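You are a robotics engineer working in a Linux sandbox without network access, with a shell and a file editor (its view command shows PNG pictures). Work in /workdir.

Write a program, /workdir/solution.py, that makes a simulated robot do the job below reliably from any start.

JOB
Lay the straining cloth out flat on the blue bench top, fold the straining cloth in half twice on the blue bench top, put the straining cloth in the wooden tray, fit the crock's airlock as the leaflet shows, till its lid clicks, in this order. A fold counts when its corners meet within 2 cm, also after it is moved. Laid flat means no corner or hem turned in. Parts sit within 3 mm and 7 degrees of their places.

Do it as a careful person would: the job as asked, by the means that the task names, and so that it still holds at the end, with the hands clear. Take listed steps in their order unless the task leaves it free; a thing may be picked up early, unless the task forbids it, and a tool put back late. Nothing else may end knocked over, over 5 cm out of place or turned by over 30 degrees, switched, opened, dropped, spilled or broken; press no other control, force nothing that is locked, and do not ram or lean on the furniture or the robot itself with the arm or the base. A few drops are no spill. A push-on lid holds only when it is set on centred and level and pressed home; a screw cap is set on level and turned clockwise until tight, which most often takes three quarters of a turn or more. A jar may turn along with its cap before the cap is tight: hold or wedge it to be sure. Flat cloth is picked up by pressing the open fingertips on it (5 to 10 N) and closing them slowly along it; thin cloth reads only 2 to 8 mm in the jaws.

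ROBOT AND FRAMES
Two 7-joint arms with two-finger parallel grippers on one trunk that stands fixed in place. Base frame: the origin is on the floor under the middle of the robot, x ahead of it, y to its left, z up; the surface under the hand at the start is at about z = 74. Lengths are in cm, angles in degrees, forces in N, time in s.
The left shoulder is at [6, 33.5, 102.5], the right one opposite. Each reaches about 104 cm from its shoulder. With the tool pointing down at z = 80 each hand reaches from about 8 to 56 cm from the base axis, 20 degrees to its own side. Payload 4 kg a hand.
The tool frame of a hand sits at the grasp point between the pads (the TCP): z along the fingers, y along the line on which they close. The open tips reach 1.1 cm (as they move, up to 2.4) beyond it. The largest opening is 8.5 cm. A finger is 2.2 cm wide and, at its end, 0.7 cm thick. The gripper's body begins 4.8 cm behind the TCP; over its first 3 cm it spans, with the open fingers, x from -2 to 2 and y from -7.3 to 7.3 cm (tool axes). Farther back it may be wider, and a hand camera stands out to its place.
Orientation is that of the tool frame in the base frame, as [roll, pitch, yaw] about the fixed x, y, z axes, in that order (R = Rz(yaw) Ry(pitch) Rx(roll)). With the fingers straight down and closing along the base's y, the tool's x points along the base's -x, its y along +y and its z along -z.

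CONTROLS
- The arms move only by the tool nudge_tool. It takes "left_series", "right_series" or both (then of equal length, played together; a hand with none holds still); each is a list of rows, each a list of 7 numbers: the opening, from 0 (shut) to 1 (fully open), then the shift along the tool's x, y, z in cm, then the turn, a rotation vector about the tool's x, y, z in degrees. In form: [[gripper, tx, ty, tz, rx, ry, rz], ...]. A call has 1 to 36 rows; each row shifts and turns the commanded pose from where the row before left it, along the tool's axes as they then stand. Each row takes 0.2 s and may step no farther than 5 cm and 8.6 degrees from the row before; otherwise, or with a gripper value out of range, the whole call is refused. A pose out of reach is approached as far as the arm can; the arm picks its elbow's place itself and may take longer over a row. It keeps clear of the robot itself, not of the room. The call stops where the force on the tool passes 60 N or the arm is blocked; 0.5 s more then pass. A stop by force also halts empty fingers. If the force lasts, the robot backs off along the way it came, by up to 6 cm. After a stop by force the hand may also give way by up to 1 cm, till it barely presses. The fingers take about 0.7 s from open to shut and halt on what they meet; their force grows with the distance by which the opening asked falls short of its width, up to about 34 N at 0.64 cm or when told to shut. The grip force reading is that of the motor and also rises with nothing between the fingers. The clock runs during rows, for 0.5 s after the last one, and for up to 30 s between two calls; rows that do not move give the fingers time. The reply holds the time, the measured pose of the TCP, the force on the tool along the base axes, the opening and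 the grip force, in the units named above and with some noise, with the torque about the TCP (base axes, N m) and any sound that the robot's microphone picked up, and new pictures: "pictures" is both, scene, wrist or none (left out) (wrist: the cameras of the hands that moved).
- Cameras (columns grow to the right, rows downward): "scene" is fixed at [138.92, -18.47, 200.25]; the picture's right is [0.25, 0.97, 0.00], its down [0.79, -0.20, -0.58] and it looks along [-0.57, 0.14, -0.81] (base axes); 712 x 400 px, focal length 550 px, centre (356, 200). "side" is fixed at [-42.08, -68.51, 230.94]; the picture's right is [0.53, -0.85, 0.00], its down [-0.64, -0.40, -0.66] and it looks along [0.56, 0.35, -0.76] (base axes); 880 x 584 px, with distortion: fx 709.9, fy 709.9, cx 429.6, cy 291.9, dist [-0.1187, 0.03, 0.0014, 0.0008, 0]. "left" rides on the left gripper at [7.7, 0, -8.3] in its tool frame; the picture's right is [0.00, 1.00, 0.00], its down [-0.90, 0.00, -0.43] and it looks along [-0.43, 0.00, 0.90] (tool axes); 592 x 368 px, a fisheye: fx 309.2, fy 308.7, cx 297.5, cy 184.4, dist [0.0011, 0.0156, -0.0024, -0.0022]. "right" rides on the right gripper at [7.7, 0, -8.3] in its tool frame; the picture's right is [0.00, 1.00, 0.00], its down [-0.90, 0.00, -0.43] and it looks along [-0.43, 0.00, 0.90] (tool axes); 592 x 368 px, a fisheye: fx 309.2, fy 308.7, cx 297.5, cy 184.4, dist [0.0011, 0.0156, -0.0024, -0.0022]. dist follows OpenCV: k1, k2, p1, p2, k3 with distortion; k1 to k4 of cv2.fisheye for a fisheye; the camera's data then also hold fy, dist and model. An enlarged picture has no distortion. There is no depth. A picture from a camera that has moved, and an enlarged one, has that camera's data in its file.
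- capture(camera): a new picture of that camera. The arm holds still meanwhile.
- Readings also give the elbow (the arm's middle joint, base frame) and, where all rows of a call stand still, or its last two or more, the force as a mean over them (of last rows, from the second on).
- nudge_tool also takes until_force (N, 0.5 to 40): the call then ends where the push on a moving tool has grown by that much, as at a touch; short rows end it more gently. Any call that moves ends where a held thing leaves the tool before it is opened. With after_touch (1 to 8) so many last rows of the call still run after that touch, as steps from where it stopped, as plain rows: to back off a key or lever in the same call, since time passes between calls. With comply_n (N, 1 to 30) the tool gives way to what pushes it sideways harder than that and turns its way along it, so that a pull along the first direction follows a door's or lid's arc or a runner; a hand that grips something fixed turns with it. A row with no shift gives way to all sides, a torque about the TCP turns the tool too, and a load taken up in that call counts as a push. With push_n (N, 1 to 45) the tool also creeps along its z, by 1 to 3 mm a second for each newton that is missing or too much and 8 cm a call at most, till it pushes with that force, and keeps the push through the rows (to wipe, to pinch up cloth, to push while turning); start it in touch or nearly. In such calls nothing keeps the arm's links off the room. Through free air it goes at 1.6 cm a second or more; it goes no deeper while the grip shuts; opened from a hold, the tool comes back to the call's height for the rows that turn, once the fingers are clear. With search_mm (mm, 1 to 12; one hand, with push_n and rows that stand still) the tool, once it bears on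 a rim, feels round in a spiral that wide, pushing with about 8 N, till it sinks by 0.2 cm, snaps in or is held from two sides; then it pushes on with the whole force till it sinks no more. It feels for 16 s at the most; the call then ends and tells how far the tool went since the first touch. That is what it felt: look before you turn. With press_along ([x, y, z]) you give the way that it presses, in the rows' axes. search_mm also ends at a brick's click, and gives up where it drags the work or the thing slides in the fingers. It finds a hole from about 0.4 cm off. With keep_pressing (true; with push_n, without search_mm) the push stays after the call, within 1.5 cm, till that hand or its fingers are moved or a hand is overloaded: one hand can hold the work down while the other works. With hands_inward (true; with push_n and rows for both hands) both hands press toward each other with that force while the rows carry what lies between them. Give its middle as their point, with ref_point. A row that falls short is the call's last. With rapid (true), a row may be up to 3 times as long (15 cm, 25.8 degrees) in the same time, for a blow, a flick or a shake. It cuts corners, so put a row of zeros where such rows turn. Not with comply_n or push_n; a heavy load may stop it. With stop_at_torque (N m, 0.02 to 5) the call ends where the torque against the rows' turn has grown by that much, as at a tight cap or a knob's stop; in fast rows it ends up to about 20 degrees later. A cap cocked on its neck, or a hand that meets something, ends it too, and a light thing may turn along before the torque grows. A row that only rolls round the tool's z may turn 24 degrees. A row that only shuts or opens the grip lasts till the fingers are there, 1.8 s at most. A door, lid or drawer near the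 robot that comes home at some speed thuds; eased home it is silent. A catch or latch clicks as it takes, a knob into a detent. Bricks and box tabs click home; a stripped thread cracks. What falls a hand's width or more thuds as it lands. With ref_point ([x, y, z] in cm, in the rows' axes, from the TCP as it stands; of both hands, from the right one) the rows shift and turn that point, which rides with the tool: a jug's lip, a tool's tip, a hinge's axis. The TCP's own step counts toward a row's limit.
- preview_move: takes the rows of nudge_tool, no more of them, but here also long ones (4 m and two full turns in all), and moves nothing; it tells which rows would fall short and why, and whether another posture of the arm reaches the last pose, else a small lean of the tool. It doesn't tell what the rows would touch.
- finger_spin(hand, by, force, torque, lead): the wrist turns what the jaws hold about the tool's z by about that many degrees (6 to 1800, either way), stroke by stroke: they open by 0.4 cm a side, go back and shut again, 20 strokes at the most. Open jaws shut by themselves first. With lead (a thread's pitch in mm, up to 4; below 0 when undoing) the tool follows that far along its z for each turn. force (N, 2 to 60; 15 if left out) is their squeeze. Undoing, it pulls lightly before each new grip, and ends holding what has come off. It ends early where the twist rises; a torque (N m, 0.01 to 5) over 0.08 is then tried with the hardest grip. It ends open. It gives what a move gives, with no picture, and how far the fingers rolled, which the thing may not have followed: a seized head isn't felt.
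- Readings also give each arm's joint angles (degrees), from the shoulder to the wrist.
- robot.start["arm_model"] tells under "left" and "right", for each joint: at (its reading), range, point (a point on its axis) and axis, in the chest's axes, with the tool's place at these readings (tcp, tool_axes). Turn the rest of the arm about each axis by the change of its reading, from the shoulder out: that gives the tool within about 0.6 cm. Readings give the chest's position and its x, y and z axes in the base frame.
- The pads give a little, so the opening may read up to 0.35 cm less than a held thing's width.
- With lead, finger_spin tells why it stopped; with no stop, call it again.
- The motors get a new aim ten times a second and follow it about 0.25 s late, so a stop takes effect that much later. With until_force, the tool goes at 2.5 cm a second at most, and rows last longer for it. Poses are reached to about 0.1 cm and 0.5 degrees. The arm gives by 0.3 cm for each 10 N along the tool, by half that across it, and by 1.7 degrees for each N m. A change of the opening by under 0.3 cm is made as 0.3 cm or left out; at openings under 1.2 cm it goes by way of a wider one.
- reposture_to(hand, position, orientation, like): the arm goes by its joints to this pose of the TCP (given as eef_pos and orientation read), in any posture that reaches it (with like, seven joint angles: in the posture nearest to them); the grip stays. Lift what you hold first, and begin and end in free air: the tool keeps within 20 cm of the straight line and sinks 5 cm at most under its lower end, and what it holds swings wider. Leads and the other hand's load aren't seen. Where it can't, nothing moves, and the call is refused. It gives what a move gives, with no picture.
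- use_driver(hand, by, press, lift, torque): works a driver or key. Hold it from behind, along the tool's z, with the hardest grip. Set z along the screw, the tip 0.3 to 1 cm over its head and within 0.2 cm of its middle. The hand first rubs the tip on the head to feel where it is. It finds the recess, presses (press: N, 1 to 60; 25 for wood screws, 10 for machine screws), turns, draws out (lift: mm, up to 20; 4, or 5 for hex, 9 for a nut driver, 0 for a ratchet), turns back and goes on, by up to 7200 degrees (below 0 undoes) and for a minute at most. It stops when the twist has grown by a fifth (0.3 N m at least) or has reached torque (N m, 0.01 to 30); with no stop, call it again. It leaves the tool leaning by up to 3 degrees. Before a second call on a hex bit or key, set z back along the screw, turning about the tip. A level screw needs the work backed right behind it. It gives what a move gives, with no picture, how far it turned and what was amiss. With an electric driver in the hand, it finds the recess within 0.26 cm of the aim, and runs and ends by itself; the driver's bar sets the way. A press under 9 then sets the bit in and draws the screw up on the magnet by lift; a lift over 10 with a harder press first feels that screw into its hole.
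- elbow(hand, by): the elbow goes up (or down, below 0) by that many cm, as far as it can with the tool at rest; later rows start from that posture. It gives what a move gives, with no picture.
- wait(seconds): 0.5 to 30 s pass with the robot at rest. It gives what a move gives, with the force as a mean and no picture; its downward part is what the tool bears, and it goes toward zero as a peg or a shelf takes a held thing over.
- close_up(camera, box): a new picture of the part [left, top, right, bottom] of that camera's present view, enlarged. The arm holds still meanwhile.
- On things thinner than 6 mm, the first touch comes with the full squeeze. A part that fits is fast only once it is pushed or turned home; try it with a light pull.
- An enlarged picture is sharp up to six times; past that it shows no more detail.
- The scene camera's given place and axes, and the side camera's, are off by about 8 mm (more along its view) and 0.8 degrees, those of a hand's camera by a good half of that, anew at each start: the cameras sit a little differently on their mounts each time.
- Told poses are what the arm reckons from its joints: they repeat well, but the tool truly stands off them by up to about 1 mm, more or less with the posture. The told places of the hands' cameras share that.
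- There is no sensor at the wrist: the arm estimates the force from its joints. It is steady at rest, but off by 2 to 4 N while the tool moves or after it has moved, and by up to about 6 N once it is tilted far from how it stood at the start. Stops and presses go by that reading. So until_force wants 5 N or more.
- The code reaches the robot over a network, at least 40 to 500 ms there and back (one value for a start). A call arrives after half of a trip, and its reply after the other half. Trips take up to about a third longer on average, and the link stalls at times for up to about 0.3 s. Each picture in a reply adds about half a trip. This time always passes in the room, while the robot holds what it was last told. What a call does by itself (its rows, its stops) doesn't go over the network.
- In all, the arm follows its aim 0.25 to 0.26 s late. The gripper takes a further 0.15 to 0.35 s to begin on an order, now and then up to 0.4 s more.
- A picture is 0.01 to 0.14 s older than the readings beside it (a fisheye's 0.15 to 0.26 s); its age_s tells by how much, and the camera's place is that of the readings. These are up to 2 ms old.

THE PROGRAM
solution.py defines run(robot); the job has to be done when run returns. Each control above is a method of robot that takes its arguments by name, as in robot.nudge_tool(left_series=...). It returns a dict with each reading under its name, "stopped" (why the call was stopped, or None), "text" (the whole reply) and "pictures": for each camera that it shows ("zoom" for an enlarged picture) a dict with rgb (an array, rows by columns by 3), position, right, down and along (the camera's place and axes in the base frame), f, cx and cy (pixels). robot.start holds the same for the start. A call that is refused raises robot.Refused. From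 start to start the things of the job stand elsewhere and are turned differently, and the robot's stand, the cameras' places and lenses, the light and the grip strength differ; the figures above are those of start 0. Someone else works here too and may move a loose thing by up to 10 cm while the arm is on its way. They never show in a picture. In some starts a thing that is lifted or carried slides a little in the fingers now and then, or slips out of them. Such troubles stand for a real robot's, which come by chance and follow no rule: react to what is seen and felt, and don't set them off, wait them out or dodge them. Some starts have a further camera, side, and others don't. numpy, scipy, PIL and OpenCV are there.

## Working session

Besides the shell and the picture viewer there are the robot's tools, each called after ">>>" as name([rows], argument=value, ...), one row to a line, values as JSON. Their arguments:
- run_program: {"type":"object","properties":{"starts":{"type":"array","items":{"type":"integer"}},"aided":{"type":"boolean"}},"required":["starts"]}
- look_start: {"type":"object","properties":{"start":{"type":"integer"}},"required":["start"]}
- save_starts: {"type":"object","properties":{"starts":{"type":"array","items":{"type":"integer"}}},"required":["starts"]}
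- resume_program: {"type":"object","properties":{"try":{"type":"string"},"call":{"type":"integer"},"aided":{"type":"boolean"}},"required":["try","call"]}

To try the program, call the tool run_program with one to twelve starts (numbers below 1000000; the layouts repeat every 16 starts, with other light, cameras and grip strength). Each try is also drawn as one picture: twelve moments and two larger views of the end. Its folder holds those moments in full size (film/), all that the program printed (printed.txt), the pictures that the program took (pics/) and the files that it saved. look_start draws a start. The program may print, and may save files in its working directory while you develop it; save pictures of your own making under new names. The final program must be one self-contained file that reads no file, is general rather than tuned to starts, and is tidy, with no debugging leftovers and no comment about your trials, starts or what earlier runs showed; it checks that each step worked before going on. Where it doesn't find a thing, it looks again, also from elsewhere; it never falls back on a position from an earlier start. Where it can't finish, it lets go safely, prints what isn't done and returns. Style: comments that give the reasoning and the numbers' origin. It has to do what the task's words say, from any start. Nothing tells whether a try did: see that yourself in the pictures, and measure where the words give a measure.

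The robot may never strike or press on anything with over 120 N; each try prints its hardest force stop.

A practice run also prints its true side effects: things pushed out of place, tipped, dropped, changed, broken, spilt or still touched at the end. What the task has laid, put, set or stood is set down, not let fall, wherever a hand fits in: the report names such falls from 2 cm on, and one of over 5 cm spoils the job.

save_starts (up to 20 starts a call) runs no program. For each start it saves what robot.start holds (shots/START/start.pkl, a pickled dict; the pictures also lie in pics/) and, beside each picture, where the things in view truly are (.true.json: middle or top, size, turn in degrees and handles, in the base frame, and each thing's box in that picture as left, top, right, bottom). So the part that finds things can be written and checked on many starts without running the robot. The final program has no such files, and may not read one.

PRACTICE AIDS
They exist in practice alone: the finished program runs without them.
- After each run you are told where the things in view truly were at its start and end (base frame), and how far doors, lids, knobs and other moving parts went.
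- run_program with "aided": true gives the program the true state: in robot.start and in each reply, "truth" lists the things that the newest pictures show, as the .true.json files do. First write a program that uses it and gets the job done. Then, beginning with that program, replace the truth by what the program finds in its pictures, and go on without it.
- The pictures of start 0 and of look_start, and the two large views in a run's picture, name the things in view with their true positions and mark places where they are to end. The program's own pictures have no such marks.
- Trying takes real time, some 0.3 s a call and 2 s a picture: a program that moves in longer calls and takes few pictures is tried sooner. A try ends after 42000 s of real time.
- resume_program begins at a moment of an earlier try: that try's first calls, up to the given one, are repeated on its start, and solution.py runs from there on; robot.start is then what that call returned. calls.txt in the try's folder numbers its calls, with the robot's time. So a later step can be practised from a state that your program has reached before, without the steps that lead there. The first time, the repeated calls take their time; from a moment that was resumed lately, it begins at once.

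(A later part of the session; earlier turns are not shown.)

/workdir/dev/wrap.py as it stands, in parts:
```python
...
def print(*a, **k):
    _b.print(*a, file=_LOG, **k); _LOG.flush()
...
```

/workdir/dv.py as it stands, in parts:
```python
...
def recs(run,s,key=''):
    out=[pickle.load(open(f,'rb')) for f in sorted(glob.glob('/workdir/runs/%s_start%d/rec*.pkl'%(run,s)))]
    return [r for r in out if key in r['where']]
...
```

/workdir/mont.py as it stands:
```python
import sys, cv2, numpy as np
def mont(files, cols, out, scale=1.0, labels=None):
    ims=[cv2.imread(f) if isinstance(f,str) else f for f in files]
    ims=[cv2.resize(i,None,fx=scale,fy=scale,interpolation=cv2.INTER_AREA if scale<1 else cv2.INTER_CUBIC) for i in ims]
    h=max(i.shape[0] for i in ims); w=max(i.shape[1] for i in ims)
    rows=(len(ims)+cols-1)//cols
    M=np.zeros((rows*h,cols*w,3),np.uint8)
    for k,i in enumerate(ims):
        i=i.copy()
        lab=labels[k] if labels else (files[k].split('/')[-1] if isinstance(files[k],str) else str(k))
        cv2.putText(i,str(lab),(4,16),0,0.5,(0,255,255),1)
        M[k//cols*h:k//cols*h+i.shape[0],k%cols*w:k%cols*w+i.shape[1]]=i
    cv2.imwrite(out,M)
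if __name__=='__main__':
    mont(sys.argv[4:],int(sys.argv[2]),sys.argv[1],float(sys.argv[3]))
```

```bash
cd /workdir; cat lg.sh; cat dv.py; cat t17.py; ls runs | tail -30; for s in $(ls -d runs/017_* | sed 's/.*start//'); do echo "== $s"; grep -E "^(FRONT|MISSES|Starting|Laying|CLOTH END|The fingers|Stopped|Done)" runs/017_start$s/log.txt | cut -c1-200 | tail -12; done
```

```text
#!/bin/bash
# usage: lg.sh RUN START  -> non-move lines + brief moves
grep -v -E '^  #[0-9]+ (capture|close_up)' runs/$1_start$2/log.txt | awk '/^  #/{ if ($0 ~ /stopped|REFUSED|short/) print substr($0,1,60) " ... " substr($0, index($0,"stopped"), 160); else {w=$3; split(w,a,"<"); k=a[1] "<" a[2]; if (k!=last) printf "%s %s %s\n", $1,$2,w; last=k}; next} {print substr($0,1,230)}'
import pickle,glob,sys,os,numpy as np,cv2
sys.path.insert(0,'/workdir')
from mont import mont
for _f in sorted(glob.glob('/workdir/src/*.py')): exec(compile(open(_f).read(),_f,'exec'))
def pose_of(d,gap=8.52):
    r=np.array(d['right']);dn=np.array(d['down']);al=np.array(d['along'])
    A=np.c_[[0,1,0],[-0.903,0,-0.43],[-0.43,0,0.903]]
    R=np.c_[r,dn,al]@np.linalg.inv(A); u,_,vt=np.linalg.svd(R); R=u@vt
    return Way(np.array(d['position'])-R@CAMERA,R,gap)
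def truth(rep):
    return {t['name'] + ('_top' if 'top' in t else ''): t for t in rep.get('truth',[])}
_C={}
def old(run,s):
    R=pickle.load(open('/workdir/runs/%s_start%d/rec.pkl'%(run,s),'rb')); D=dict(R); T={}
    for t,r in R[:10 if run=='012' else 2][::-1]: T.update(truth(r))
    f='/tmp/err_%s_%d.pkl'%(run,s)
    if os.path.exists(f): E=pickle.load(open(f,'rb'))
    else:
        E={}
        for h in HANDS:
            ds=[r['pictures'][h] for t,r in R if t.endswith(h) and h in r['pictures']]
            E[h]=mount_error(dict(ds[0],rgb=np.mean([d['rgb'] for d in ds],0)),pose_of(ds[0]))
        pickle.dump(E,open(f,'wb'))
    return R,T,E
S012=[0,1,2,3,4,5,7,8,9,11,13,14]; S011=[0,1,2,3,4,5,6,7,8,10,11,14]
def show(im): return np.ascontiguousarray(im[::-1,::-1,::-1])
def rec(run,s,n): return pickle.load(open('/workdir/runs/%s_start%d/rec%03d.pkl'%(run,s,n),'rb'))
def recs(run,s,key=''):
    out=[pickle.load(open(f,'rb')) for f in sorted(glob.glob('/workdir/runs/%s_start%d/rec*.pkl'%(run,s)))]
    return [r for r in out if key in r['where']]
def pose_in(r,h):
    p,o,g=r['pose'][h]; return Way(np.array(p),Rot.from_euler('xyz',o,degrees=True).as_matrix(),g)
def errs(run,s):
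    f='/tmp/err_%s_%d.pkl'%(run,s)
    if not os.path.exists(f):
        R=recs(run,s,'whole<survey'); E={}
        for h in HANDS:
            ds=[r for r in R if h in r['pictures']]
            E[h]=mount_error(dict(ds[-1]['pictures'][h],rgb=np.mean([d['pictures'][h]['rgb'] for d in ds],0)),pose_in(ds[-1],h))
        pickle.dump(E,open(f,'wb'))
    return pickle.load(open(f,'rb'))
def pic_of(run,s,r,h=None):
    k=next(iter(r['pictures'])); h=h or (k if k in HANDS else min(HANDS,key=lambda h:distance(r['pose'][h][0],r['pictures'][k]['position'])))
    return Picture(r['pictures'][k],pose_in(r,h),errs(run,s)[h])
LAY=pickle.load(open('/tmp/layouts.pkl','rb'))
def bench_of(s):
    tb=LAY[s%16]['blue bench top_top']['top']; return Bench(tb[0]-34.8,tb[1]-62.8,tb[1]+62.8)
import re,sys,ast,numpy as np
np.set_printoptions(precision=1,suppress=True,linewidth=200)
run=sys.argv[1]
for s in sys.argv[2:]:
    L=open('runs/%s_start%s/log.txt'%(run,s)).read().split('\n'); print('==',s)
    w=''
    for i,l in enumerate(L):
        if l.startswith('  #'): w=l
        if l.startswith('PEEK') and ('fold' in w or 'put_in_tray' in w) and 'slid' not in l: print(w.split()[0],w.split()[-1][5:],l[5:])
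        if l.startswith('MISSES'): print('   after',L[i-1].strip(),l)
        if l.startswith('SEEN') and 'check_in_tray' in w: print('   tray',l[:100],L[i+1].strip())
015_start3
015_start4
015_start5
015_start6
015_start7
015_start8
016_start16
016_start17
016_start18
016_start20
016_start21
016_start22
016_start23
016_start25
016_start27
016_start28
016_start29
016_start31
017_start32
017_start33
017_start34
017_start35
017_start36
017_start37
017_start39
017_start41
017_start43
017_start44
017_start45
017_start47
== 32
FRONT (np.float64(0.5), array([34.4 , 31.89]), array([0.57, 0.26, 7.49, 8.38])) ['hem', 'left', 'near']
FRONT (np.float64(0.5), array([34.4 , 33.62]), array([0.25, 0.39, 0.25, 0.44])) ['hem', 'left', 'near', 'faces']
FRONT (np.float64(6.0), array([39.  , 34.89]), array([0.44, 0.39, 5.06, 4.52])) ['hem', 'left', 'near', 'faces', 'right']
Laying the cloth flat: the cloth would not slide to the bench's edge
FRONT (np.float64(-1.5), array([39.  , 34.67]), array([0.35, 0.08, 4.69, 5.3 ])) ['hem', 'left', 'near', 'faces', 'right', 'faces']
Laying the cloth flat: the cloth would not slide to the bench's edge
FRONT (np.float64(0.0), array([39. , 34.3]), array([ 0.28,  0.36,  9.02, 11.48])) ['hem', 'left', 'near', 'faces', 'right', 'faces', 'faces']
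Laying the cloth flat: the cloth would not slide to the bench's edge
FRONT None ['hem', 'left', 'near', 'faces', 'right', 'faces', 'faces', 'faces']
FRONT (np.float64(-9.5), array([39.  , 34.98]), array([0.41, 0.27, 3.38, 5.52])) ['hem', 'left', 'near', 'faces', 'right', 'faces', 'faces', 'faces', 'far']
CLOTH END 662.9 {'fit the bung', 'put it in the tray', 'fit the ring', 'fit the float', 'lay the cloth flat', 'fit the lid', 'fold it twice', 'fit the cup'} {'name': 'straining cloth', 'centre': [56.3
Done.
== 33
Laying the cloth flat: the cloth would not slide to the bench's edge
FRONT None ['hem', 'faces', 'faces', 'faces']
FRONT (np.float64(-2.0), array([39.  , 34.38]), array([0.41, 0.2 , 3.99, 3.3 ])) ['hem', 'faces', 'faces', 'faces', 'far']
Laying the cloth flat: the cloth would not slide to the bench's edge
FRONT (np.float64(0.0), array([39. , 34.3]), array([0.42, 0.14, 4.94, 6.02])) ['hem', 'faces', 'faces', 'faces', 'far', 'faces']
Laying the cloth flat: the cloth would not slide to the bench's edge
FRONT (np.float64(-0.5), array([39.  , 34.21]), array([ 0.23,  0.17, 10.96, 13.09])) ['hem', 'faces', 'faces', 'faces', 'far', 'faces', 'faces']
Laying the cloth flat: the cloth would not slide to the bench's edge
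FRONT None ['hem', 'faces', 'faces', 'faces', 'far', 'faces', 'faces', 'faces']
FRONT (np.float64(-3.0), array([39.  , 34.47]), array([0.3 , 0.17, 1.58, 5.39])) ['hem', 'faces', 'faces', 'faces', 'far', 'faces', 'faces', 'faces', 'far']
CLOTH END 668.1 {'fit the lid', 'fit the ring', 'fit the cup', 'fit the bung', 'fit the float', 'lay the cloth flat', 'put it in the tray', 'fold it twice'} {'name': 'straining cloth', 'centre': [46.6
Done.
== 34
FRONT None []
FRONT (np.float64(5.0), array([39. , 28.8]), array([0.8 , 0.36, 6.47, 7.19])) ['hem']
FRONT (np.float64(-4.0), array([39. , 31.3]), array([0.1 , 0.07, 2.65, 0.08])) ['hem', 'faces']
FRONT (np.float64(-3.0), array([34.4 , 39.26]), array([0.15, 0.47, 4.59, 0.89])) ['hem', 'faces', 'left']
MISSES [0.97 0.83 0.5  0.46]
MISSES [-0.03  1.06  0.43  0.34]
CLOTH END 521.4 {'fit the ring', 'fit the float', 'fit the lid', 'fit the bung', 'fit the cup'} {'name': 'straining cloth', 'centre': [58.5, -45.3, 75.3], 'corners': [[48.2, -41.6, 75.4], [54.2, -54.9
Done.
== 35
FRONT None []
FRONT (np.float64(19.5), array([39. , 34.2]), array([ 0.98,  0.16, 15.49, 12.28])) ['hem']
MISSES [0.84 0.7  0.36 0.35]
MISSES [0.92 1.08 1.47 0.87]
Starting over with the cloth: a move was stopped: stopped in row 5 (right hand): the held thing left the tool; the commanded pose 
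Starting over with the cloth: the cloth is not to be seen on the bench
Starting over with the cloth: the cloth is not to be seen on the bench
CLOTH END 537.1 {'fit the lid', 'lay the cloth flat', 'put it in the tray', 'fit the ring', 'fold it twice', 'fit the cup', 'fit the float', 'fit the bung'} {'name': 'straining cloth', 'centre': [64.6
Done.
== 36
FRONT None []
FRONT (np.float64(25.5), array([39.  , 24.97]), array([ 0.33,  0.83, 10.96,  4.41])) ['hem']
FRONT (np.float64(-2.0), array([39.  , 29.33]), array([1.  , 0.36, 2.08, 0.32])) ['hem', 'faces']
FRONT (np.float64(-5.0), array([34.4 , 39.28]), array([0.14, 0.43, 5.83, 5.91])) ['hem', 'faces', 'left']
FRONT (np.float64(-1.5), array([34.4 , 38.73]), array([0.28, 1.49, 0.16, 0.07])) ['hem', 'faces', 'left', 'faces']
FRONT (np.float64(-0.5), array([34.4 , 39.21]), array([0.13, 0.23, 1.38, 0.03])) ['hem', 'faces', 'left', 'faces', 'faces']
MISSES [0.86 3.38 0.03 2.57]
Starting over with the cloth: the corners of the fold do not meet
FRONT None []
FRONT None ['near']
FRONT None ['near', 'hem']
CLOTH END 674.5 {'fold it twice', 'fit the bung', 'fit the float', 'fit the lid', 'fit the ring', 'lay the cloth flat', 'put it in the tray', 'fit the cup'} {'name': 'straining cloth', 'centre': [63.3
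== 37
FRONT (np.float64(-2.0), array([39.  , 31.05]), array([0.08, 0.17, 1.32, 1.66])) ['hem', 'faces', 'far']
Laying the cloth flat: the cloth would not slide to the bench's edge
FRONT (np.float64(-0.5), array([39.  , 30.82]), array([0.27, 0.11, 6.  , 6.44])) ['hem', 'faces', 'far', 'faces']
FRONT (np.float64(1.5), array([39.  , 34.57]), array([0.14, 0.11, 1.79, 3.02])) ['hem', 'faces', 'far', 'faces', 'far']
MISSES [0.77 1.56 0.24 2.35]
Starting over with the cloth: the corners of the fold do not meet
FRONT None []
FRONT (np.float64(1.0), array([39.  , 34.11]), array([0.07, 0.2 , 3.58, 2.47])) ['far']
Laying the cloth flat: the cloth would not slide to the bench's edge
FRONT (np.float64(-0.5), array([39.  , 34.42]), array([0.28, 0.34, 5.09, 5.63])) ['far', 'faces']
CLOTH END 669.6 {'lay the cloth flat', 'fit the lid', 'fold it twice', 'fit the float', 'fit the ring', 'fit the cup', 'put it in the tray', 'fit the bung'} {'name': 'straining cloth', 'centre': [39.6
Done.
== 39
MISSES [ 0.42 -0.1   0.45  3.94]
Starting over with the cloth: the corners of the fold do not meet
FRONT None []
Laying the cloth flat: a hand does not hold the cloth
FRONT None ['hem']
FRONT None ['hem', None]
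FRONT None ['hem', None, 'hem']
FRONT (np.float64(-9.0), array([34.4 , 32.54]), array([0.21, 1.42, 9.91, 8.86])) ['hem', None, 'hem', 'hem']
Laying the cloth flat: the cloth would not slide to the bench's edge
FRONT (np.float64(-3.5), array([34.4 , 31.61]), array([0.69, 0.7 , 9.83, 9.95])) ['hem', None, 'hem', 'hem', 'faces']
FRONT (np.float64(-14.5), array([39.  , 20.97]), array([0.2 , 0.38, 6.96, 4.43])) ['hem', None, 'hem', 'hem', 'faces', 'left']
CLOTH END 677.5 {'lay the cloth flat', 'fit the cup', 'fold it twice', 'fit the float', 'fit the bung', 'fit the lid', 'put it in the tray', 'fit the ring'} {'name': 'straining cloth', 'centre': [74.0
== 41
FRONT (np.float64(0.0), array([39., 34.]), array([ 0.42,  0.1 ,  8.86, 11.72])) ['hem', 'faces', 'faces']
Laying the cloth flat: the cloth would not slide to the bench's edge
FRONT (np.float64(0.0), array([39. , 34.1]), array([ 0.36,  0.2 , 15.06, 18.32])) ['hem', 'faces', 'faces', 'faces']
FRONT (np.float64(3.0), array([39.  , 34.64]), array([0.35, 0.16, 0.7 , 2.62])) ['hem', 'faces', 'faces', 'faces', 'far']
Laying the cloth flat: the cloth would not slide to the bench's edge
FRONT (np.float64(0.0), array([39. , 34.4]), array([0.36, 0.14, 4.52, 6.04])) ['hem', 'faces', 'faces', 'faces', 'far', 'faces']
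Laying the cloth flat: the cloth would not slide to the bench's edge
FRONT (np.float64(0.0), array([39. , 34.3]), array([ 0.28,  0.1 , 11.34, 13.3 ])) ['hem', 'faces', 'faces', 'faces', 'far', 'faces', 'faces']
Laying the cloth flat: the cloth would not slide to the bench's edge
FRONT None ['hem', 'faces', 'faces', 'faces', 'far', 'faces', 'faces', 'faces']
CLOTH END 659.2 {'fit the ring', 'fold it twice', 'fit the bung', 'fit the float', 'fit the cup', 'put it in the tray', 'lay the cloth flat', 'fit the lid'} {'name': 'straining cloth', 'centre': [60.4
Done.
== 43
MISSES [ 0.09  2.61 -0.36  1.76]
Starting over with the cloth: the corners of the fold do not meet
FRONT None []
Laying the cloth flat: a move was stopped: stopped in row 1 (right hand): the arm was blocked; the commanded pose is now th
FRONT None ['hem']
Laying the cloth flat: a move was stopped: stopped in row 1 (right hand): the arm was blocked; the commanded pose is now th
FRONT None ['hem', 'hem']
Laying the cloth flat: a move was stopped: stopped in row 1 (right hand): the arm was blocked; the commanded pose is now th
FRONT None ['hem', 'hem', 'hem']
FRONT (np.float64(-21.0), array([39.  , 33.81]), array([ 0.16,  1.23, 13.31, 13.08])) ['hem', 'hem', 'hem', 'hem']
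CLOTH END 670.3 {'fit the lid', 'fit the float', 'put it in the tray', 'fold it twice', 'fit the ring', 'fit the cup', 'fit the bung'} {'name': 'straining cloth', 'centre': [42.6, -24.6, 74.4], 'corne
Done.
== 44
FRONT None []
FRONT (np.float64(14.0), array([39.  , 23.74]), array([0.82, 0.62, 4.96, 5.71])) ['hem']
FRONT (np.float64(-4.0), array([39.  , 27.93]), array([0.79, 0.79, 3.08, 0.09])) ['hem', 'faces']
FRONT (np.float64(0.5), array([34.4 , 39.52]), array([0.43, 0.42, 6.35, 2.71])) ['hem', 'faces', 'left']
FRONT (np.float64(-1.0), array([34.4 , 39.41]), array([0.52, 1.39, 0.05, 0.25])) ['hem', 'faces', 'left', 'faces']
Laying the cloth flat: the cloth would not slide to the bench's edge
FRONT (np.float64(-0.5), array([34.4 , 39.72]), array([0.49, 1.41, 3.25, 5.44])) ['hem', 'faces', 'left', 'faces', 'faces']
Laying the cloth flat: the cloth would not slide to the bench's edge
FRONT (np.float64(-0.5), array([34.4 , 41.12]), array([ 0.85,  1.23,  7.95, 10.59])) ['hem', 'faces', 'left', 'faces', 'faces', 'faces']
FRONT (np.float64(-3.5), array([39.  , 34.94]), array([0.37, 0.38, 3.86, 6.49])) ['hem', 'faces', 'left', 'faces', 'faces', 'faces', 'right']
FRONT (np.float64(0.5), array([39.  , 34.51]), array([1.36, 0.46, 0.19, 0.13])) ['hem', 'faces', 'left', 'faces', 'faces', 'faces', 'right', 'faces']
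CLOTH END 673.3 {'fit the lid', 'put it in the tray', 'fit the ring', 'fit the float', 'fit the bung', 'fold it twice', 'fit the cup', 'lay the cloth flat'} {'name': 'straining cloth', 'centre': [54.6
== 45
Laying the cloth flat: the cloth would not slide to the bench's edge
FRONT (np.float64(-4.0), array([39.  , 25.68]), array([0.35, 1.12, 3.83, 6.27])) ['hem', 'faces']
FRONT (np.float64(-1.5), array([39.  , 29.13]), array([0.2 , 0.1 , 2.63, 2.33])) ['hem', 'faces', 'far']
FRONT (np.float64(2.0), array([39.  , 33.13]), array([1.27, 0.49, 0.24, 3.12])) ['hem', 'faces', 'far', 'faces']
MISSES [0.32 0.6  0.38 0.66]
MISSES [0.25 2.98 0.39 2.14]
Starting over with the cloth: the corners of the fold do not meet
FRONT None []
FRONT None ['hem']
FRONT None ['hem', 'hem']
FRONT (np.float64(20.0), array([39.  , 22.69]), array([ 0.06,  1.65,  6.47, 16.06])) ['hem', 'hem', 'hem']
CLOTH END 686.8 {'fit the bung', 'fit the cup', 'fit the ring', 'lay the cloth flat', 'fit the float', 'fold it twice', 'fit the lid', 'put it in the tray'} {'name': 'straining cloth', 'centre': [67.1
== 47
FRONT None []
FRONT (np.float64(4.0), array([39. , 27.1]), array([0.32, 0.4 , 6.43, 8.29])) ['hem']
Laying the cloth flat: the cloth would not slide to the bench's edge
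FRONT (np.float64(-2.0), array([39.  , 27.09]), array([0.51, 1.05, 1.17, 5.43])) ['hem', 'faces']
FRONT (np.float64(-9.0), array([34.4 , 35.94]), array([ 0.15,  0.28,  5.62, 11.75])) ['hem', 'faces', 'right']
MISSES [1.2  0.58 0.21 0.53]
Starting over with the cloth: the cloth would not slide to the bench's edge
FRONT None []
FRONT None ['left']
FRONT None ['left', 'near']
CLOTH END 664.9 {'lay the cloth flat', 'fit the lid', 'fit the bung', 'fit the ring', 'fit the float', 'fit the cup', 'fold it twice', 'put it in the tray'} {'name': 'straining cloth', 'centre': [56.9
```

```bash
cd /workdir; cat t20.py; python3 t20.py 016 017 2>&1 | head -60; python3 - <<'E'
from dv import *
r=recs('017',34)[-1]
for r in recs('017',34):
    if 'straining cloth' in r['truth']: t=r['truth']['straining cloth']
print(t)
E
```

```text
import re,sys,ast,glob,numpy as np
np.set_printoptions(precision=1,suppress=True,linewidth=200,sign=' ')
def tr(l): return np.array(ast.literal_eval(re.search(r'TRUE (\[\[.*?\]\])',l).group(1)))
rows={1:[],2:[]}
for d in sorted(sum([glob.glob('runs/%s_start*'%r) for r in sys.argv[1:]],[])):
    L=open(d+'/log.txt').read().split('\n'); w=''; seen=[]; P={}
    m=re.search(r'Bench\(edge=(?:np.float64\()?([\d.]+)','\n'.join(L))
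    if not m: continue
    edge=float(m.group(1))
    for i,l in enumerate(L):
        if l.startswith('  #'): w=l
        if l.startswith('SEEN') and 'corners' in l and 'TRUE' in L[i+1]: seen.append((np.array(ast.literal_eval(l.split('corners ')[1].strip())),tr(L[i+1]),np.array([float(x) for x in re.search(r'size \[(.*?)\]',l).group(1).split()])))
        if l.startswith('PEEK') and w.endswith('fold') and 'TRUE' in l:
            P[l.split()[1]]=tr(l)
            if 'faced' in l: P['est'],P['pre'],P['size']=seen[-1]; P['prev']=seen[-2][0]
        if l.startswith('MISSES') and 'down' in P:
            A=tr(L[i-1]); F=P['faced']; near=F[:,0]<edge+5; n=2 if P['size'].min()<25 else 1
            for h in ([0,1] if n==1 else [0]):
                mid=P['est'][:2,1].mean(); side=((F[:,1]>mid)==(h==0)) if n==1 else np.ones(4,bool)
                if not (near&side).any() or not (~near&side).any(): continue
                t=lambda X:X[near&side].mean(0); b=lambda X:X[~near&side].mean(0); s=np.array([1,1-2*h,1])
                far=P['est'][3-h]; est_near=far[0]-np.linalg.norm(P['prev'][3-h]-P['prev'][h])
                print(d[5:],n,'LR'[h],'depth %.0f'%P['size'][0],'over true %.1f seen %.1f reck %.1f'%(edge-t(F)[0],edge-P['est'][h][0],edge-est_near),'farerr',(far-b(P['pre'])[:2])*s[:2],'move',((b(F)-b(P['pre']))*s)[:2],'near pre',t(P['pre'])-(edge,0,74),'botmove',((b(P['down'])-b(F))*s)[:2],'down',(t(P['down'])-b(P['down']))*s,'after',(t(A)-b(A))*s)
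                rows[n].append(np.r_[edge-t(F)[0]-(edge-est_near),(far-b(F)[:2])[0],((t(P['down'])-b(P['down']))*s),((t(P['free'])-b(P['free']))*s),((t(A)-b(A))*s)])
            P={}
for n in rows: print(n,'mean',np.mean(rows[n],0).round(2),'\n    sd',np.std(rows[n],0).round(2))
016_start16 1 L depth 34 over true 2.0 seen 2.0 reck 2.1 farerr [ 0.2  0.7] move [ 0.  0.] near pre [-1.9 -4.8 -0.4] botmove [ 0.1 -0.2] down [-0.3 -0.5  3.1] after [ 0.9  0.6  0.4]
016_start16 1 R depth 34 over true 1.9 seen 1.3 reck 1.8 farerr [-0.1 -0.2] move [ 0. -0.] near pre [ -1.9 -43.7  -0.4] botmove [-0.1 -0.1] down [-0.8 -1.1  3.8] after [ 1.3 -0.2  0. ]
016_start18 1 L depth 34 over true 1.7 seen 1.9 reck 1.6 farerr [ 0.   0.2] move [ 0.1 -0.2] near pre [-1.8 -3.4 -0.1] botmove [ 0.2 -0.1] down [-0.9 -0.4  3.9] after [ 0.3  0.8  0. ]
016_start18 1 R depth 34 over true 2.1 seen 1.7 reck 1.7 farerr [ 0. -0.] move [-0.7  0.3] near pre [ -1.9 -42.   -0.5] botmove [-0.1 -0.3] down [ 0.1 -1.4  3.5] after [ 1.6 -0.4  0.1]
016_start18 2 L depth 39 over true 1.7 seen 2.0 reck 1.6 farerr [ 0.7  1.1] move [-0.8 -0.3] near pre [-1.8 -9.8  0. ] botmove [ 0.3 -0.1] down [ 0.4  0.4  3.7] after [ 2.8 -0.2  0.1]
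016_start22 1 L depth 34 over true 1.8 seen 1.6 reck 1.7 farerr [-0.4 -0.3] move [ 0.  -0.2] near pre [-1.7 -2.9 -0.5] botmove [-0.1  0. ] down [-1.2 -0.7  4. ] after [ 0.2  0.7  0.1]
016_start22 1 R depth 34 over true 1.6 seen 1.3 reck 1.7 farerr [-0.5  0.3] move [-0.5  0.2] near pre [ -1.5 -41.9  -0.7] botmove [ 0.4 -0.2] down [-1.2 -1.   3.3] after [ 0.1  0.1  0.2]
016_start22 2 L depth 39 over true 1.3 seen 1.7 reck 1.7 farerr [-0.2 -0.3] move [-0.2  0. ] near pre [-1.3 -4.   0.1] botmove [-0.1  0.1] down [-0.7 -1.2  3.7] after [ 0.6 -0.5  0.3]
016_start29 1 L depth 34 over true 1.7 seen 2.0 reck 1.9 farerr [ 0.   0.1] move [-0.2 -0.3] near pre [-1.6 -6.7 -0.3] botmove [ 0.4 -0.1] down [-0.4 -0.5  3.6] after [ 0.3  0.7  0.4]
016_start29 1 R depth 34 over true 1.7 seen 1.6 reck 1.9 farerr [ 0.2  0.1] move [-0.8  0.2] near pre [ -1.7 -45.1  -0.1] botmove [ 0. -0.] down [ 0.1 -1.1  3.2] after [ 1.8 -0.3  0. ]
016_start29 2 L depth 39 over true 1.6 seen 1.6 reck 1.7 farerr [ 0.5  0.9] move [-0.6 -0.2] near pre [-1.5 -9.4 -0.1] botmove [ 0.2 -0.1] down [-0.1 -0.   3.6] after [ 1.2  3.4  0.1]
016_start31 1 L depth 39 over true 1.9 seen 1.8 reck 1.8 farerr [-0.1 -0.2] move [-0.3 -0.7] near pre [-1.4 -7.9  0.6] botmove [-0.2  0. ] down [-0.1 -1.   3.1] after [ 1.3 -0.1  0.2]
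016_start31 1 R depth 39 over true 2.0 seen 1.3 reck 1.4 farerr [-0.2 -0. ] move [-1.4  0.6] near pre [ -1.7 -42.2  -0.8] botmove [-0.1 -0. ] down [ 0.5 -1.6  3.4] after [ 2.2 -0.2  0. ]
016_start31 2 L depth 34 over true 1.7 seen 1.9 reck 1.5 farerr [ 0.4  0.8] move [-0.5  0. ] near pre [ -1.7 -11.4  -0.2] botmove [-0.  0.] down [ 0.7 -0.8  3.3] after [ 1.7 -0.8  0.6]
017_start34 1 L depth 34 over true 2.1 seen 1.6 reck 1.8 farerr [-0.1  0.1] move [ 0.  -0.4] near pre [-2.  -4.  -0.5] botmove [ 0.  0.] down [-0.1 -0.9  3.4] after [ 1.2  0.   0. ]
017_start34 1 R depth 34 over true 1.9 seen 0.8 reck 1.7 farerr [-0.2 -0. ] move [-0.9  0.4] near pre [ -1.7 -42.2  -0.6] botmove [-0.1 -0.2] down [ 0.2 -1.6  3. ] after [ 1.4 -0.6  0. ]
017_start34 2 L depth 39 over true 1.8 seen 1.4 reck 1.8 farerr [ 0.4  0.8] move [-0.1  0.1] near pre [ -1.5 -11.2  -0.4] botmove [-0.3 -0.1] down [ 0.3 -1.4  3.5] after [ 1.3  0.5  0.3]
017_start35 1 L depth 39 over true 2.0 seen 1.5 reck 1.7 farerr [-0.3 -0.2] move [-0.8  0.1] near pre [-1.5 -3.6 -1.1] botmove [ 0.  0.] down [-0.1 -1.8  3.5] after [ 1.6 -0.3  0.4]
017_start35 1 R depth 39 over true 1.6 seen 0.7 reck 1.7 farerr [-0.4  0.2] move [-0.7 -0.1] near pre [ -1.1 -37.5  -1.1] botmove [ 0.1  0.1] down [-1.  -0.8  3.2] after [ 0.6  0.5  0.4]
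017_start35 2 L depth 34 over true 2.0 seen 1.6 reck 1.5 farerr [ 0.3  0. ] move [-0.5 -0.1] near pre [-1.6 -9.6 -0.6] botmove [ 0.2 -0.1] down [ 0.7 -2.1  3.7] after [ 2.3 -3.4  2.9]
017_start36 1 L depth 34 over true 2.2 seen 1.5 reck 1.8 farerr [-0.3 -0.2] move [-0.1 -0.5] near pre [-2.   0.4 -0.7] botmove [-0.2 -0.1] down [ 0.  -0.9  3.8] after [ 2.6 -0.4  0.8]
017_start36 1 R depth 34 over true 0.7 seen 1.5 reck 1.7 farerr [-0.1  0.4] move [-1.5  0.6] near pre [ -0.9 -37.1   0.8] botmove [ 0.9 -0.1] down [-1.1 -1.9  1.8] after [ 1.5 -1.6  0. ]
017_start37 1 L depth 39 over true 2.9 seen 1.1 reck 1.7 farerr [-0.5 -0.1] move [-1.1 -0.5] near pre [-1.4 -1.7 -1.3] botmove [ 0.2  0. ] down [ 1.1 -1.6  3.2] after [ 2.7 -0.2  0.2]
017_start37 1 R depth 39 over true 1.6 seen 0.5 reck 1.8 farerr [-0.5  0.1] move [-1.8  0.5] near pre [ -1.3 -35.8  -0.8] botmove [-0.2 -0.1] down [ 0.4 -1.4  3. ] after [ 1.9 -0.1  0. ]
017_start39 1 L depth 34 over true 1.8 seen 1.4 reck 1.9 farerr [-0.4 -0.4] move [-1.2  0.5] near pre [-1.7 10.4 -0.7] botmove [ 0.  -0.1] down [-0.2 -1.9  3.2] after [ 1.2 -0.9  0. ]
017_start39 1 R depth 34 over true 1.7 seen 1.6 reck 1.8 farerr [-0.4  0.4] move [ 0.1 -0.5] near pre [ -1.6 -27.9  -0.5] botmove [ 0.1 -0. ] down [-1.8 -0.3  3.2] after [-0.4  0.6  0.1]
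017_start39 2 L depth 39 over true 1.6 seen 1.2 reck 1.8 farerr [ 0.4 -0.4] move [-0.4  0. ] near pre [-1.1  0.4 -0.7] botmove [ 0.1  0. ] down [-0.4 -2.4  3.8] after [ 4.8 -3.  -0. ]
017_start43 1 L depth 34 over true 2.1 seen 1.4 reck 1.7 farerr [-0.3 -0.1] move [-0.3 -0.4] near pre [ -2.1 -13.6   0.1] botmove [ 0.3 -0.1] down [-0.5 -0.8  3.9] after [ 0.3  0.6  0. ]
017_start43 1 R depth 34 over true 1.8 seen 1.2 reck 1.8 farerr [-0.3  0.4] move [-1.5  0.5] near pre [ -1.8 -52.4  -0.5] botmove [ 0.  -0.1] down [ 0.3 -1.3  3.2] after [ 1.7 -0.6  0. ]
017_start43 2 L depth 39 over true 3.1 seen 3.1 reck 3.4 farerr [ 0.5  0.6] move [-0.  0.] near pre [ -2.7 -20.4  -0.8] botmove [ 0.6 -0.4] down [ 0.7 -1.4  4.8] after [ 3.  -0.8  0.2]
017_start45 1 L depth 39 over true 2.1 seen 0.9 reck 2.2 farerr [-0.4  0. ] move [-0.5 -0.4] near pre [-1.6 -5.7 -1.3] botmove [ 0.4  0.4] down [-1.1 -1.   3.8] after [ 0.2  0.3  0.6]
017_start45 1 R depth 39 over true 2.0 seen 1.7 reck 2.1 farerr [-0.4  0.7] move [-0.9  0.4] near pre [ -1.9 -40.1  -0.4] botmove [ 0. -0.] down [-0.5 -1.1  3. ] after [ 0.7  0.1  0.3]
017_start45 2 L depth 34 over true 1.5 seen 1.7 reck 1.7 farerr [-0.1 -0.4] move [-1. -1.] near pre [-1.4 -8.2 -0. ] botmove [ 0.2 -0.2] down [ 0.3 -0.8  4.1] after [ 2.6  0.3  0.5]
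017_start47 1 L depth 34 over true 2.3 seen 2.3 reck 2.0 farerr [ 0.1 -0.2] move [-0.3  0. ] near pre [-1.9 -8.4 -1. ] botmove [ 0.2 -0.1] down [-0.4 -1.   3.5] after [ 0.5  0.3  0.2]
017_start47 1 R depth 34 over true 1.6 seen 1.6 reck 1.6 farerr [-0.3  0.2] move [ 0.  -0.1] near pre [ -1.6 -47.    0.3] botmove [-0.1 -0. ] down [-0.8 -1.   3.2] after [ 0.8 -0.   0. ]
1 mean [ 0.1  0.4 -0.4 -1.1  3.3  1.1 -0.   0.2  1.1 -0.   0.2] 
    sd [ 0.4  0.5  0.6  0.4  0.4  0.8  0.5  0.2  0.8  0.6  0.2]
2 mean [-0.   0.8  0.2 -1.1  3.8  1.7 -0.2  1.1  2.2 -0.5  0.5] 
    sd [ 0.3  0.4  0.5  0.8  0.4  0.7  1.7  1.   1.2  1.9  0.9]
{'name': 'straining cloth', 'centre': [58.5, -45.3, 75.3], 'corners': [[48.2, -41.6, 75.4], [54.2, -54.9, 77.3], [71.4, -49.6, 75.4], [64.0, -34.0, 74.8]], 'top_z': 78.4, 'own_corners': [[65.0, -34.5, 74.6], [64.0, -34.0, 74.8], [56.8, -37.1, 74.5], [61.3, -34.6, 74.5]], 'lies_open': 0.24}
```

```bash
cd /workdir; python3 t17.py 017 34 35 39 43 45 47 37 36; cat t19.py; cat mont.py
```

```text
== 34
#133 take_corners<fold faced TRUE [[35.1, -3.5, 75.2], [70.0, -4.2, 74.1], [69.1, -43.5, 74.1], [35.3, -42.4, 74.9]] top 76.0 open 0.99
#140 let_go_of_faces<fold down TRUE [[69.9, -5.1, 77.5], [70.0, -4.2, 74.1], [69.0, -43.3, 74.1], [69.2, -41.7, 77.1]] top 77.5 open 0.5
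#142 let_go_of_faces<fold free TRUE [[71.3, -4.1, 74.1], [70.1, -4.1, 74.1], [69.2, -43.4, 74.1], [70.6, -42.8, 74.2]] top 75.8 open 0.51
   after TRUE [[71.3, -4.1, 74.1], [70.1, -4.1, 74.1], [69.2, -43.4, 74.1], [70.6, -42.8, 74.1]] top 75.8 open 0.51 MISSES [0.97 0.83 0.5  0.46]
#176 take_corners<fold faced TRUE [[35.2, -11.1, 75.7], [35.6, -12.0, 75.2], [74.8, -9.9, 74.1], [74.1, -8.5, 74.1]] top 76.0 open 0.5
#186 let_go_of_faces<fold down TRUE [[74.3, -10.3, 78.2], [74.7, -11.0, 77.3], [74.3, -10.0, 74.1], [74.0, -8.5, 74.4]] top 78.6 open 0.25
#188 let_go_of_faces<fold free TRUE [[75.9, -9.1, 75.7], [75.5, -9.7, 75.4], [75.1, -10.7, 74.1], [74.7, -9.2, 74.1]] top 77.1 open 0.25
   after TRUE [[77.3, -10.2, 74.1], [77.0, -11.1, 74.7], [75.9, -11.8, 74.1], [75.8, -10.4, 74.1]] top 77.6 open 0.26 MISSES [-0.03  1.06  0.43  0.34]
#226 take_corners<put_in_tray faced TRUE [[54.9, -9.9, 74.1], [54.4, -10.6, 74.7], [53.5, -11.4, 74.1], [53.3, -10.1, 74.1]] top 76.8 open 0.26
#233 put_in_tray<put_cloth_away over TRUE [[85.1, -9.2, 82.7], [86.4, -7.8, 85.0], [82.1, -8.2, 84.2], [83.3, -7.6, 84.6]] top 102.1 open 0.08
#235 let_go_of_faces<put_in_tray down TRUE [[79.5, -9.0, 74.6], [78.7, -8.1, 74.8], [70.9, -7.9, 74.5], [76.1, -7.6, 74.5]] top 79.5 open 0.22
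#237 let_go_of_faces<put_in_tray free TRUE [[79.7, -9.1, 74.6], [79.0, -8.2, 74.8], [71.2, -7.8, 74.5], [76.4, -7.6, 74.5]] top 78.4 open 0.24
   tray SEEN open 0.23 angle -6.0 size [19.5 17.2] gaps [1.4 1.  1.4 2.5] sides [ 0.  -0.6  0.   0.7] spill  TRUE [[79.7, -9.1, 74.6], [79.0, -8.2, 74.8], [71.2, -7.8, 74.5], [76.4, -7.6, 74.5]] top 78.4 open 0.24
== 35
#91 take_corners<fold faced TRUE [[73.9, -3.1, 74.1], [74.3, -37.2, 74.2], [35.5, -37.7, 75.3], [35.1, -3.4, 75.3]] top 75.3 open 0.98
#98 let_go_of_faces<fold down TRUE [[73.9, -3.1, 74.1], [74.4, -37.3, 74.2], [73.4, -36.5, 77.4], [73.8, -4.9, 77.6]] top 77.6 open 0.49
#100 let_go_of_faces<fold free TRUE [[73.9, -3.1, 74.1], [74.4, -37.1, 74.1], [75.0, -37.6, 74.5], [75.5, -3.4, 74.5]] top 75.7 open 0.49
   after TRUE [[73.9, -3.1, 74.1], [74.4, -37.1, 74.1], [75.0, -37.6, 74.5], [75.5, -3.4, 74.5]] top 75.7 open 0.49 MISSES [0.84 0.7  0.36 0.35]
#135 take_corners<fold faced TRUE [[35.1, -10.6, 75.1], [68.9, -7.8, 74.1], [69.1, -7.2, 74.4], [35.1, -9.3, 75.7]] top 75.9 open 0.5
#143 let_go_of_faces<fold down TRUE [[70.3, -10.2, 77.4], [69.1, -7.9, 74.1], [69.4, -7.3, 74.3], [69.6, -9.2, 78.3]] top 78.4 open 0.23
#145 let_go_of_faces<fold free TRUE [[70.8, -11.8, 77.8], [69.5, -8.4, 74.1], [69.8, -7.8, 74.3], [71.2, -10.9, 77.4]] top 78.1 open 0.25
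   after TRUE [[71.6, -11.8, 77.2], [69.5, -8.4, 74.1], [69.8, -7.8, 74.3], [72.4, -11.2, 77.0]] top 77.3 open 0.26 MISSES [0.92 1.08 1.47 0.87]
#187 take_corners<put_in_tray faced TRUE [[52.7, -9.5, 77.1], [50.0, -6.4, 74.1], [50.3, -5.8, 74.3], [53.5, -8.9, 76.9]] top 77.5 open 0.25
== 39
#99 take_corners<fold faced TRUE [[73.8, 11.7, 74.1], [40.3, 10.7, 75.2], [40.4, -28.4, 75.3], [75.0, -27.6, 74.1]] top 75.7 open 1.0
#105 let_go_of_faces<fold down TRUE [[73.8, 11.6, 74.1], [73.6, 9.7, 77.3], [73.3, -27.3, 77.3], [75.1, -27.6, 74.1]] top 77.3 open 0.49
#107 let_go_of_faces<fold free TRUE [[73.8, 11.6, 74.1], [75.0, 10.7, 74.1], [74.7, -28.2, 74.2], [75.1, -27.6, 74.1]] top 75.8 open 0.5
   after TRUE [[73.8, 11.6, 74.1], [75.0, 10.7, 74.1], [74.7, -28.2, 74.2], [75.1, -27.6, 74.1]] top 75.8 open 0.5 MISSES [1.   0.42 0.59 0.1 ]
#138 take_corners<fold faced TRUE [[40.1, -0.4, 75.3], [40.9, 0.6, 75.8], [79.4, 2.0, 74.4], [78.9, 2.3, 74.1]] top 75.9 open 0.5
#147 let_go_of_faces<fold down TRUE [[79.6, -0.8, 78.0], [78.3, 0.3, 78.2], [79.5, 2.0, 74.5], [79.1, 2.3, 74.1]] top 78.6 open 0.23
#149 let_go_of_faces<fold free TRUE [[81.0, 0.0, 76.3], [81.6, -1.5, 76.2], [79.1, 0.6, 74.3], [78.7, 1.0, 74.1]] top 76.9 open 0.25
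   after TRUE [[85.4, -2.9, 74.2], [85.8, -4.3, 74.1], [81.1, -0.8, 74.3], [80.6, -0.4, 74.1]] top 75.9 open 0.28 MISSES [ 0.42 -0.1   0.45  3.94]
== 43
#106 take_corners<fold faced TRUE [[30.4, -52.7, 75.1], [63.5, -53.1, 74.1], [64.7, -13.9, 74.1], [30.1, -13.4, 75.4]] top 75.5 open 0.98
#114 let_go_of_faces<fold down TRUE [[63.8, -51.7, 77.3], [63.5, -53.0, 74.1], [65.0, -14.0, 74.1], [64.5, -14.8, 78.0]] top 78.0 open 0.5
#116 let_go_of_faces<fold free TRUE [[65.3, -52.6, 74.1], [63.6, -53.2, 74.1], [65.0, -14.0, 74.1], [65.3, -13.4, 74.1]] top 75.8 open 0.52
   after TRUE [[65.3, -52.6, 74.1], [63.6, -53.2, 74.1], [65.0, -14.0, 74.1], [65.3, -13.4, 74.1]] top 75.8 open 0.52 MISSES [1.38 1.09 0.45 0.93]
#168 take_corners<fold faced TRUE [[67.9, -16.2, 74.1], [69.0, -18.1, 74.1], [29.6, -20.4, 75.4], [28.6, -20.6, 75.5]] top 75.9 open 0.5
#175 let_go_of_faces<fold down TRUE [[68.7, -16.5, 74.1], [69.5, -18.5, 74.1], [69.6, -18.9, 78.8], [69.9, -18.8, 79.0]] top 79.0 open 0.24
#177 let_go_of_faces<fold free TRUE [[68.8, -17.1, 74.1], [69.6, -19.1, 74.1], [71.6, -18.1, 75.1], [71.5, -17.8, 75.2]] top 77.3 open 0.25
   after TRUE [[69.3, -17.7, 74.1], [70.0, -19.6, 74.1], [73.3, -19.9, 74.1], [72.0, -18.9, 74.4]] top 77.2 open 0.26 MISSES [ 0.09  2.61 -0.36  1.76]
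== 45
#174 take_corners<fold faced TRUE [[30.0, -5.7, 75.5], [30.1, -40.3, 75.1], [68.8, -39.6, 74.1], [68.8, -6.4, 74.1]] top 75.7 open 0.98
#181 let_go_of_faces<fold down TRUE [[68.1, -7.0, 77.9], [68.3, -38.5, 77.1], [68.8, -39.6, 74.1], [69.2, -6.0, 74.1]] top 77.9 open 0.5
#183 let_go_of_faces<fold free TRUE [[69.5, -5.7, 74.7], [69.5, -39.6, 74.4], [68.8, -39.5, 74.1], [69.3, -6.0, 74.1]] top 75.2 open 0.51
   after TRUE [[69.5, -5.7, 74.7], [69.5, -39.6, 74.4], [68.8, -39.5, 74.1], [69.3, -6.0, 74.1]] top 75.2 open 0.51 MISSES [0.32 0.6  0.38 0.66]
#214 take_corners<fold faced TRUE [[30.4, -7.8, 75.5], [63.6, -8.8, 74.3], [63.5, -9.5, 74.1], [30.7, -7.9, 75.3]] top 76.0 open 0.5
#222 let_go_of_faces<fold down TRUE [[63.9, -10.0, 78.3], [63.8, -9.0, 74.2], [63.6, -9.6, 74.1], [64.2, -10.3, 78.2]] top 78.3 open 0.24
#224 let_go_of_faces<fold free TRUE [[66.6, -9.2, 74.1], [63.8, -9.0, 74.2], [63.6, -9.6, 74.1], [66.0, -9.0, 75.2]] top 75.7 open 0.28
   after TRUE [[66.6, -9.1, 74.1], [63.8, -9.0, 74.2], [63.6, -9.6, 74.1], [66.0, -8.9, 75.2]] top 75.7 open 0.28 MISSES [0.25 2.98 0.39 2.14]
== 47
#139 take_corners<fold faced TRUE [[69.1, -7.2, 74.1], [34.9, -8.0, 75.3], [35.6, -47.3, 75.3], [70.1, -46.1, 74.2]] top 75.3 open 1.0
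#146 let_go_of_faces<fold down TRUE [[69.3, -7.3, 74.1], [68.9, -8.3, 77.6], [69.2, -45.1, 77.4], [70.0, -46.1, 74.2]] top 77.6 open 0.5
#148 let_go_of_faces<fold free TRUE [[69.3, -7.2, 74.1], [69.8, -6.9, 74.3], [70.8, -46.1, 74.1], [70.0, -46.1, 74.1]] top 75.7 open 0.51
   after TRUE [[69.3, -7.2, 74.1], [69.8, -6.9, 74.3], [70.8, -46.1, 74.1], [70.0, -46.1, 74.1]] top 75.7 open 0.51 MISSES [1.2  0.58 0.21 0.53]
== 37
#205 take_corners<fold faced TRUE [[73.7, -2.3, 74.1], [73.1, -36.3, 74.2], [35.5, -36.1, 75.1], [34.2, -2.3, 75.1]] top 75.6 open 0.97
#212 let_go_of_faces<fold down TRUE [[73.9, -2.3, 74.1], [72.9, -36.2, 74.2], [73.3, -34.8, 77.2], [75.0, -3.9, 77.3]] top 77.3 open 0.51
#214 let_go_of_faces<fold free TRUE [[73.9, -2.3, 74.1], [72.9, -36.2, 74.1], [74.7, -36.1, 74.2], [76.6, -2.5, 74.3]] top 75.6 open 0.52
   after TRUE [[73.9, -2.3, 74.1], [72.9, -36.2, 74.2], [74.8, -36.1, 74.2], [76.6, -2.5, 74.3]] top 75.6 open 0.52 MISSES [0.77 1.56 0.24 2.35]
== 36
#205 take_corners<fold faced TRUE [[35.0, 0.7, 75.3], [69.8, 0.0, 74.1], [68.4, -39.2, 74.1], [36.5, -37.6, 74.7]] top 75.6 open 0.99
#212 let_go_of_faces<fold down TRUE [[69.6, -1.0, 77.9], [69.6, -0.1, 74.1], [69.3, -39.1, 74.1], [68.2, -37.2, 75.9]] top 77.9 open 0.48
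#214 let_go_of_faces<fold free TRUE [[72.1, -0.5, 75.0], [69.5, -0.1, 74.1], [69.3, -39.4, 74.1], [70.7, -37.9, 74.1]] top 75.3 open 0.54
   after TRUE [[72.1, -0.5, 74.9], [69.5, -0.1, 74.1], [69.3, -39.4, 74.1], [70.8, -37.8, 74.1]] top 75.3 open 0.54 MISSES [0.86 3.38 0.03 2.57]
from dv import *
ims=[]
for s,ns in [(35,(135,143,145)),(39,(138,147,149)),(43,(168,175,177)),(45,(214,222,224)),(34,(233,235,237))]:
    row=[]
    for n in ns:
        r=rec('017',s,n); k,d=next(iter(r['pictures'].items())); t=r['truth']['straining cloth']; q=(np.array(t['centre'])-d['position'])@np.c_[d['right'],d['down'],d['along']]
        cx,cy=d['cx']+d['f']*q[0]/q[2],d['cy']+d['f']*q[1]/q[2]; im=np.pad(d['rgb'],((100,100),(100,100),(0,0)))[int(cy)+100-60:int(cy)+100+60,int(cx)+100-80:int(cx)+100+80]
        row.append(cv2.putText(cv2.resize(im[...,::-1],(400,300),interpolation=cv2.INTER_CUBIC),'%d:%d'%(s,n),(2,12),0,0.45,(0,0,255),1))
    ims.append(np.hstack(row))
cv2.imwrite('v/a.png',np.vstack(ims))
import sys, cv2, numpy as np
def mont(files, cols, out, scale=1.0, labels=None):
    ims=[cv2.imread(f) if isinstance(f,str) else f for f in files]
    ims=[cv2.resize(i,None,fx=scale,fy=scale,interpolation=cv2.INTER_AREA if scale<1 else cv2.INTER_CUBIC) for i in ims]
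    h=max(i.shape[0] for i in ims); w=max(i.shape[1] for i in ims)
    rows=(len(ims)+cols-1)//cols
    M=np.zeros((rows*h,cols*w,3),np.uint8)
    for k,i in enumerate(ims):
        i=i.copy()
        lab=labels[k] if labels else (files[k].split('/')[-1] if isinstance(files[k],str) else str(k))
        cv2.putText(i,str(lab),(4,16),0,0.5,(0,255,255),1)
        M[k//cols*h:k//cols*h+i.shape[0],k%cols*w:k%cols*w+i.shape[1]]=i
    cv2.imwrite(out,M)
if __name__=='__main__':
    mont(sys.argv[4:],int(sys.argv[2]),sys.argv[1],float(sys.argv[3]))
```

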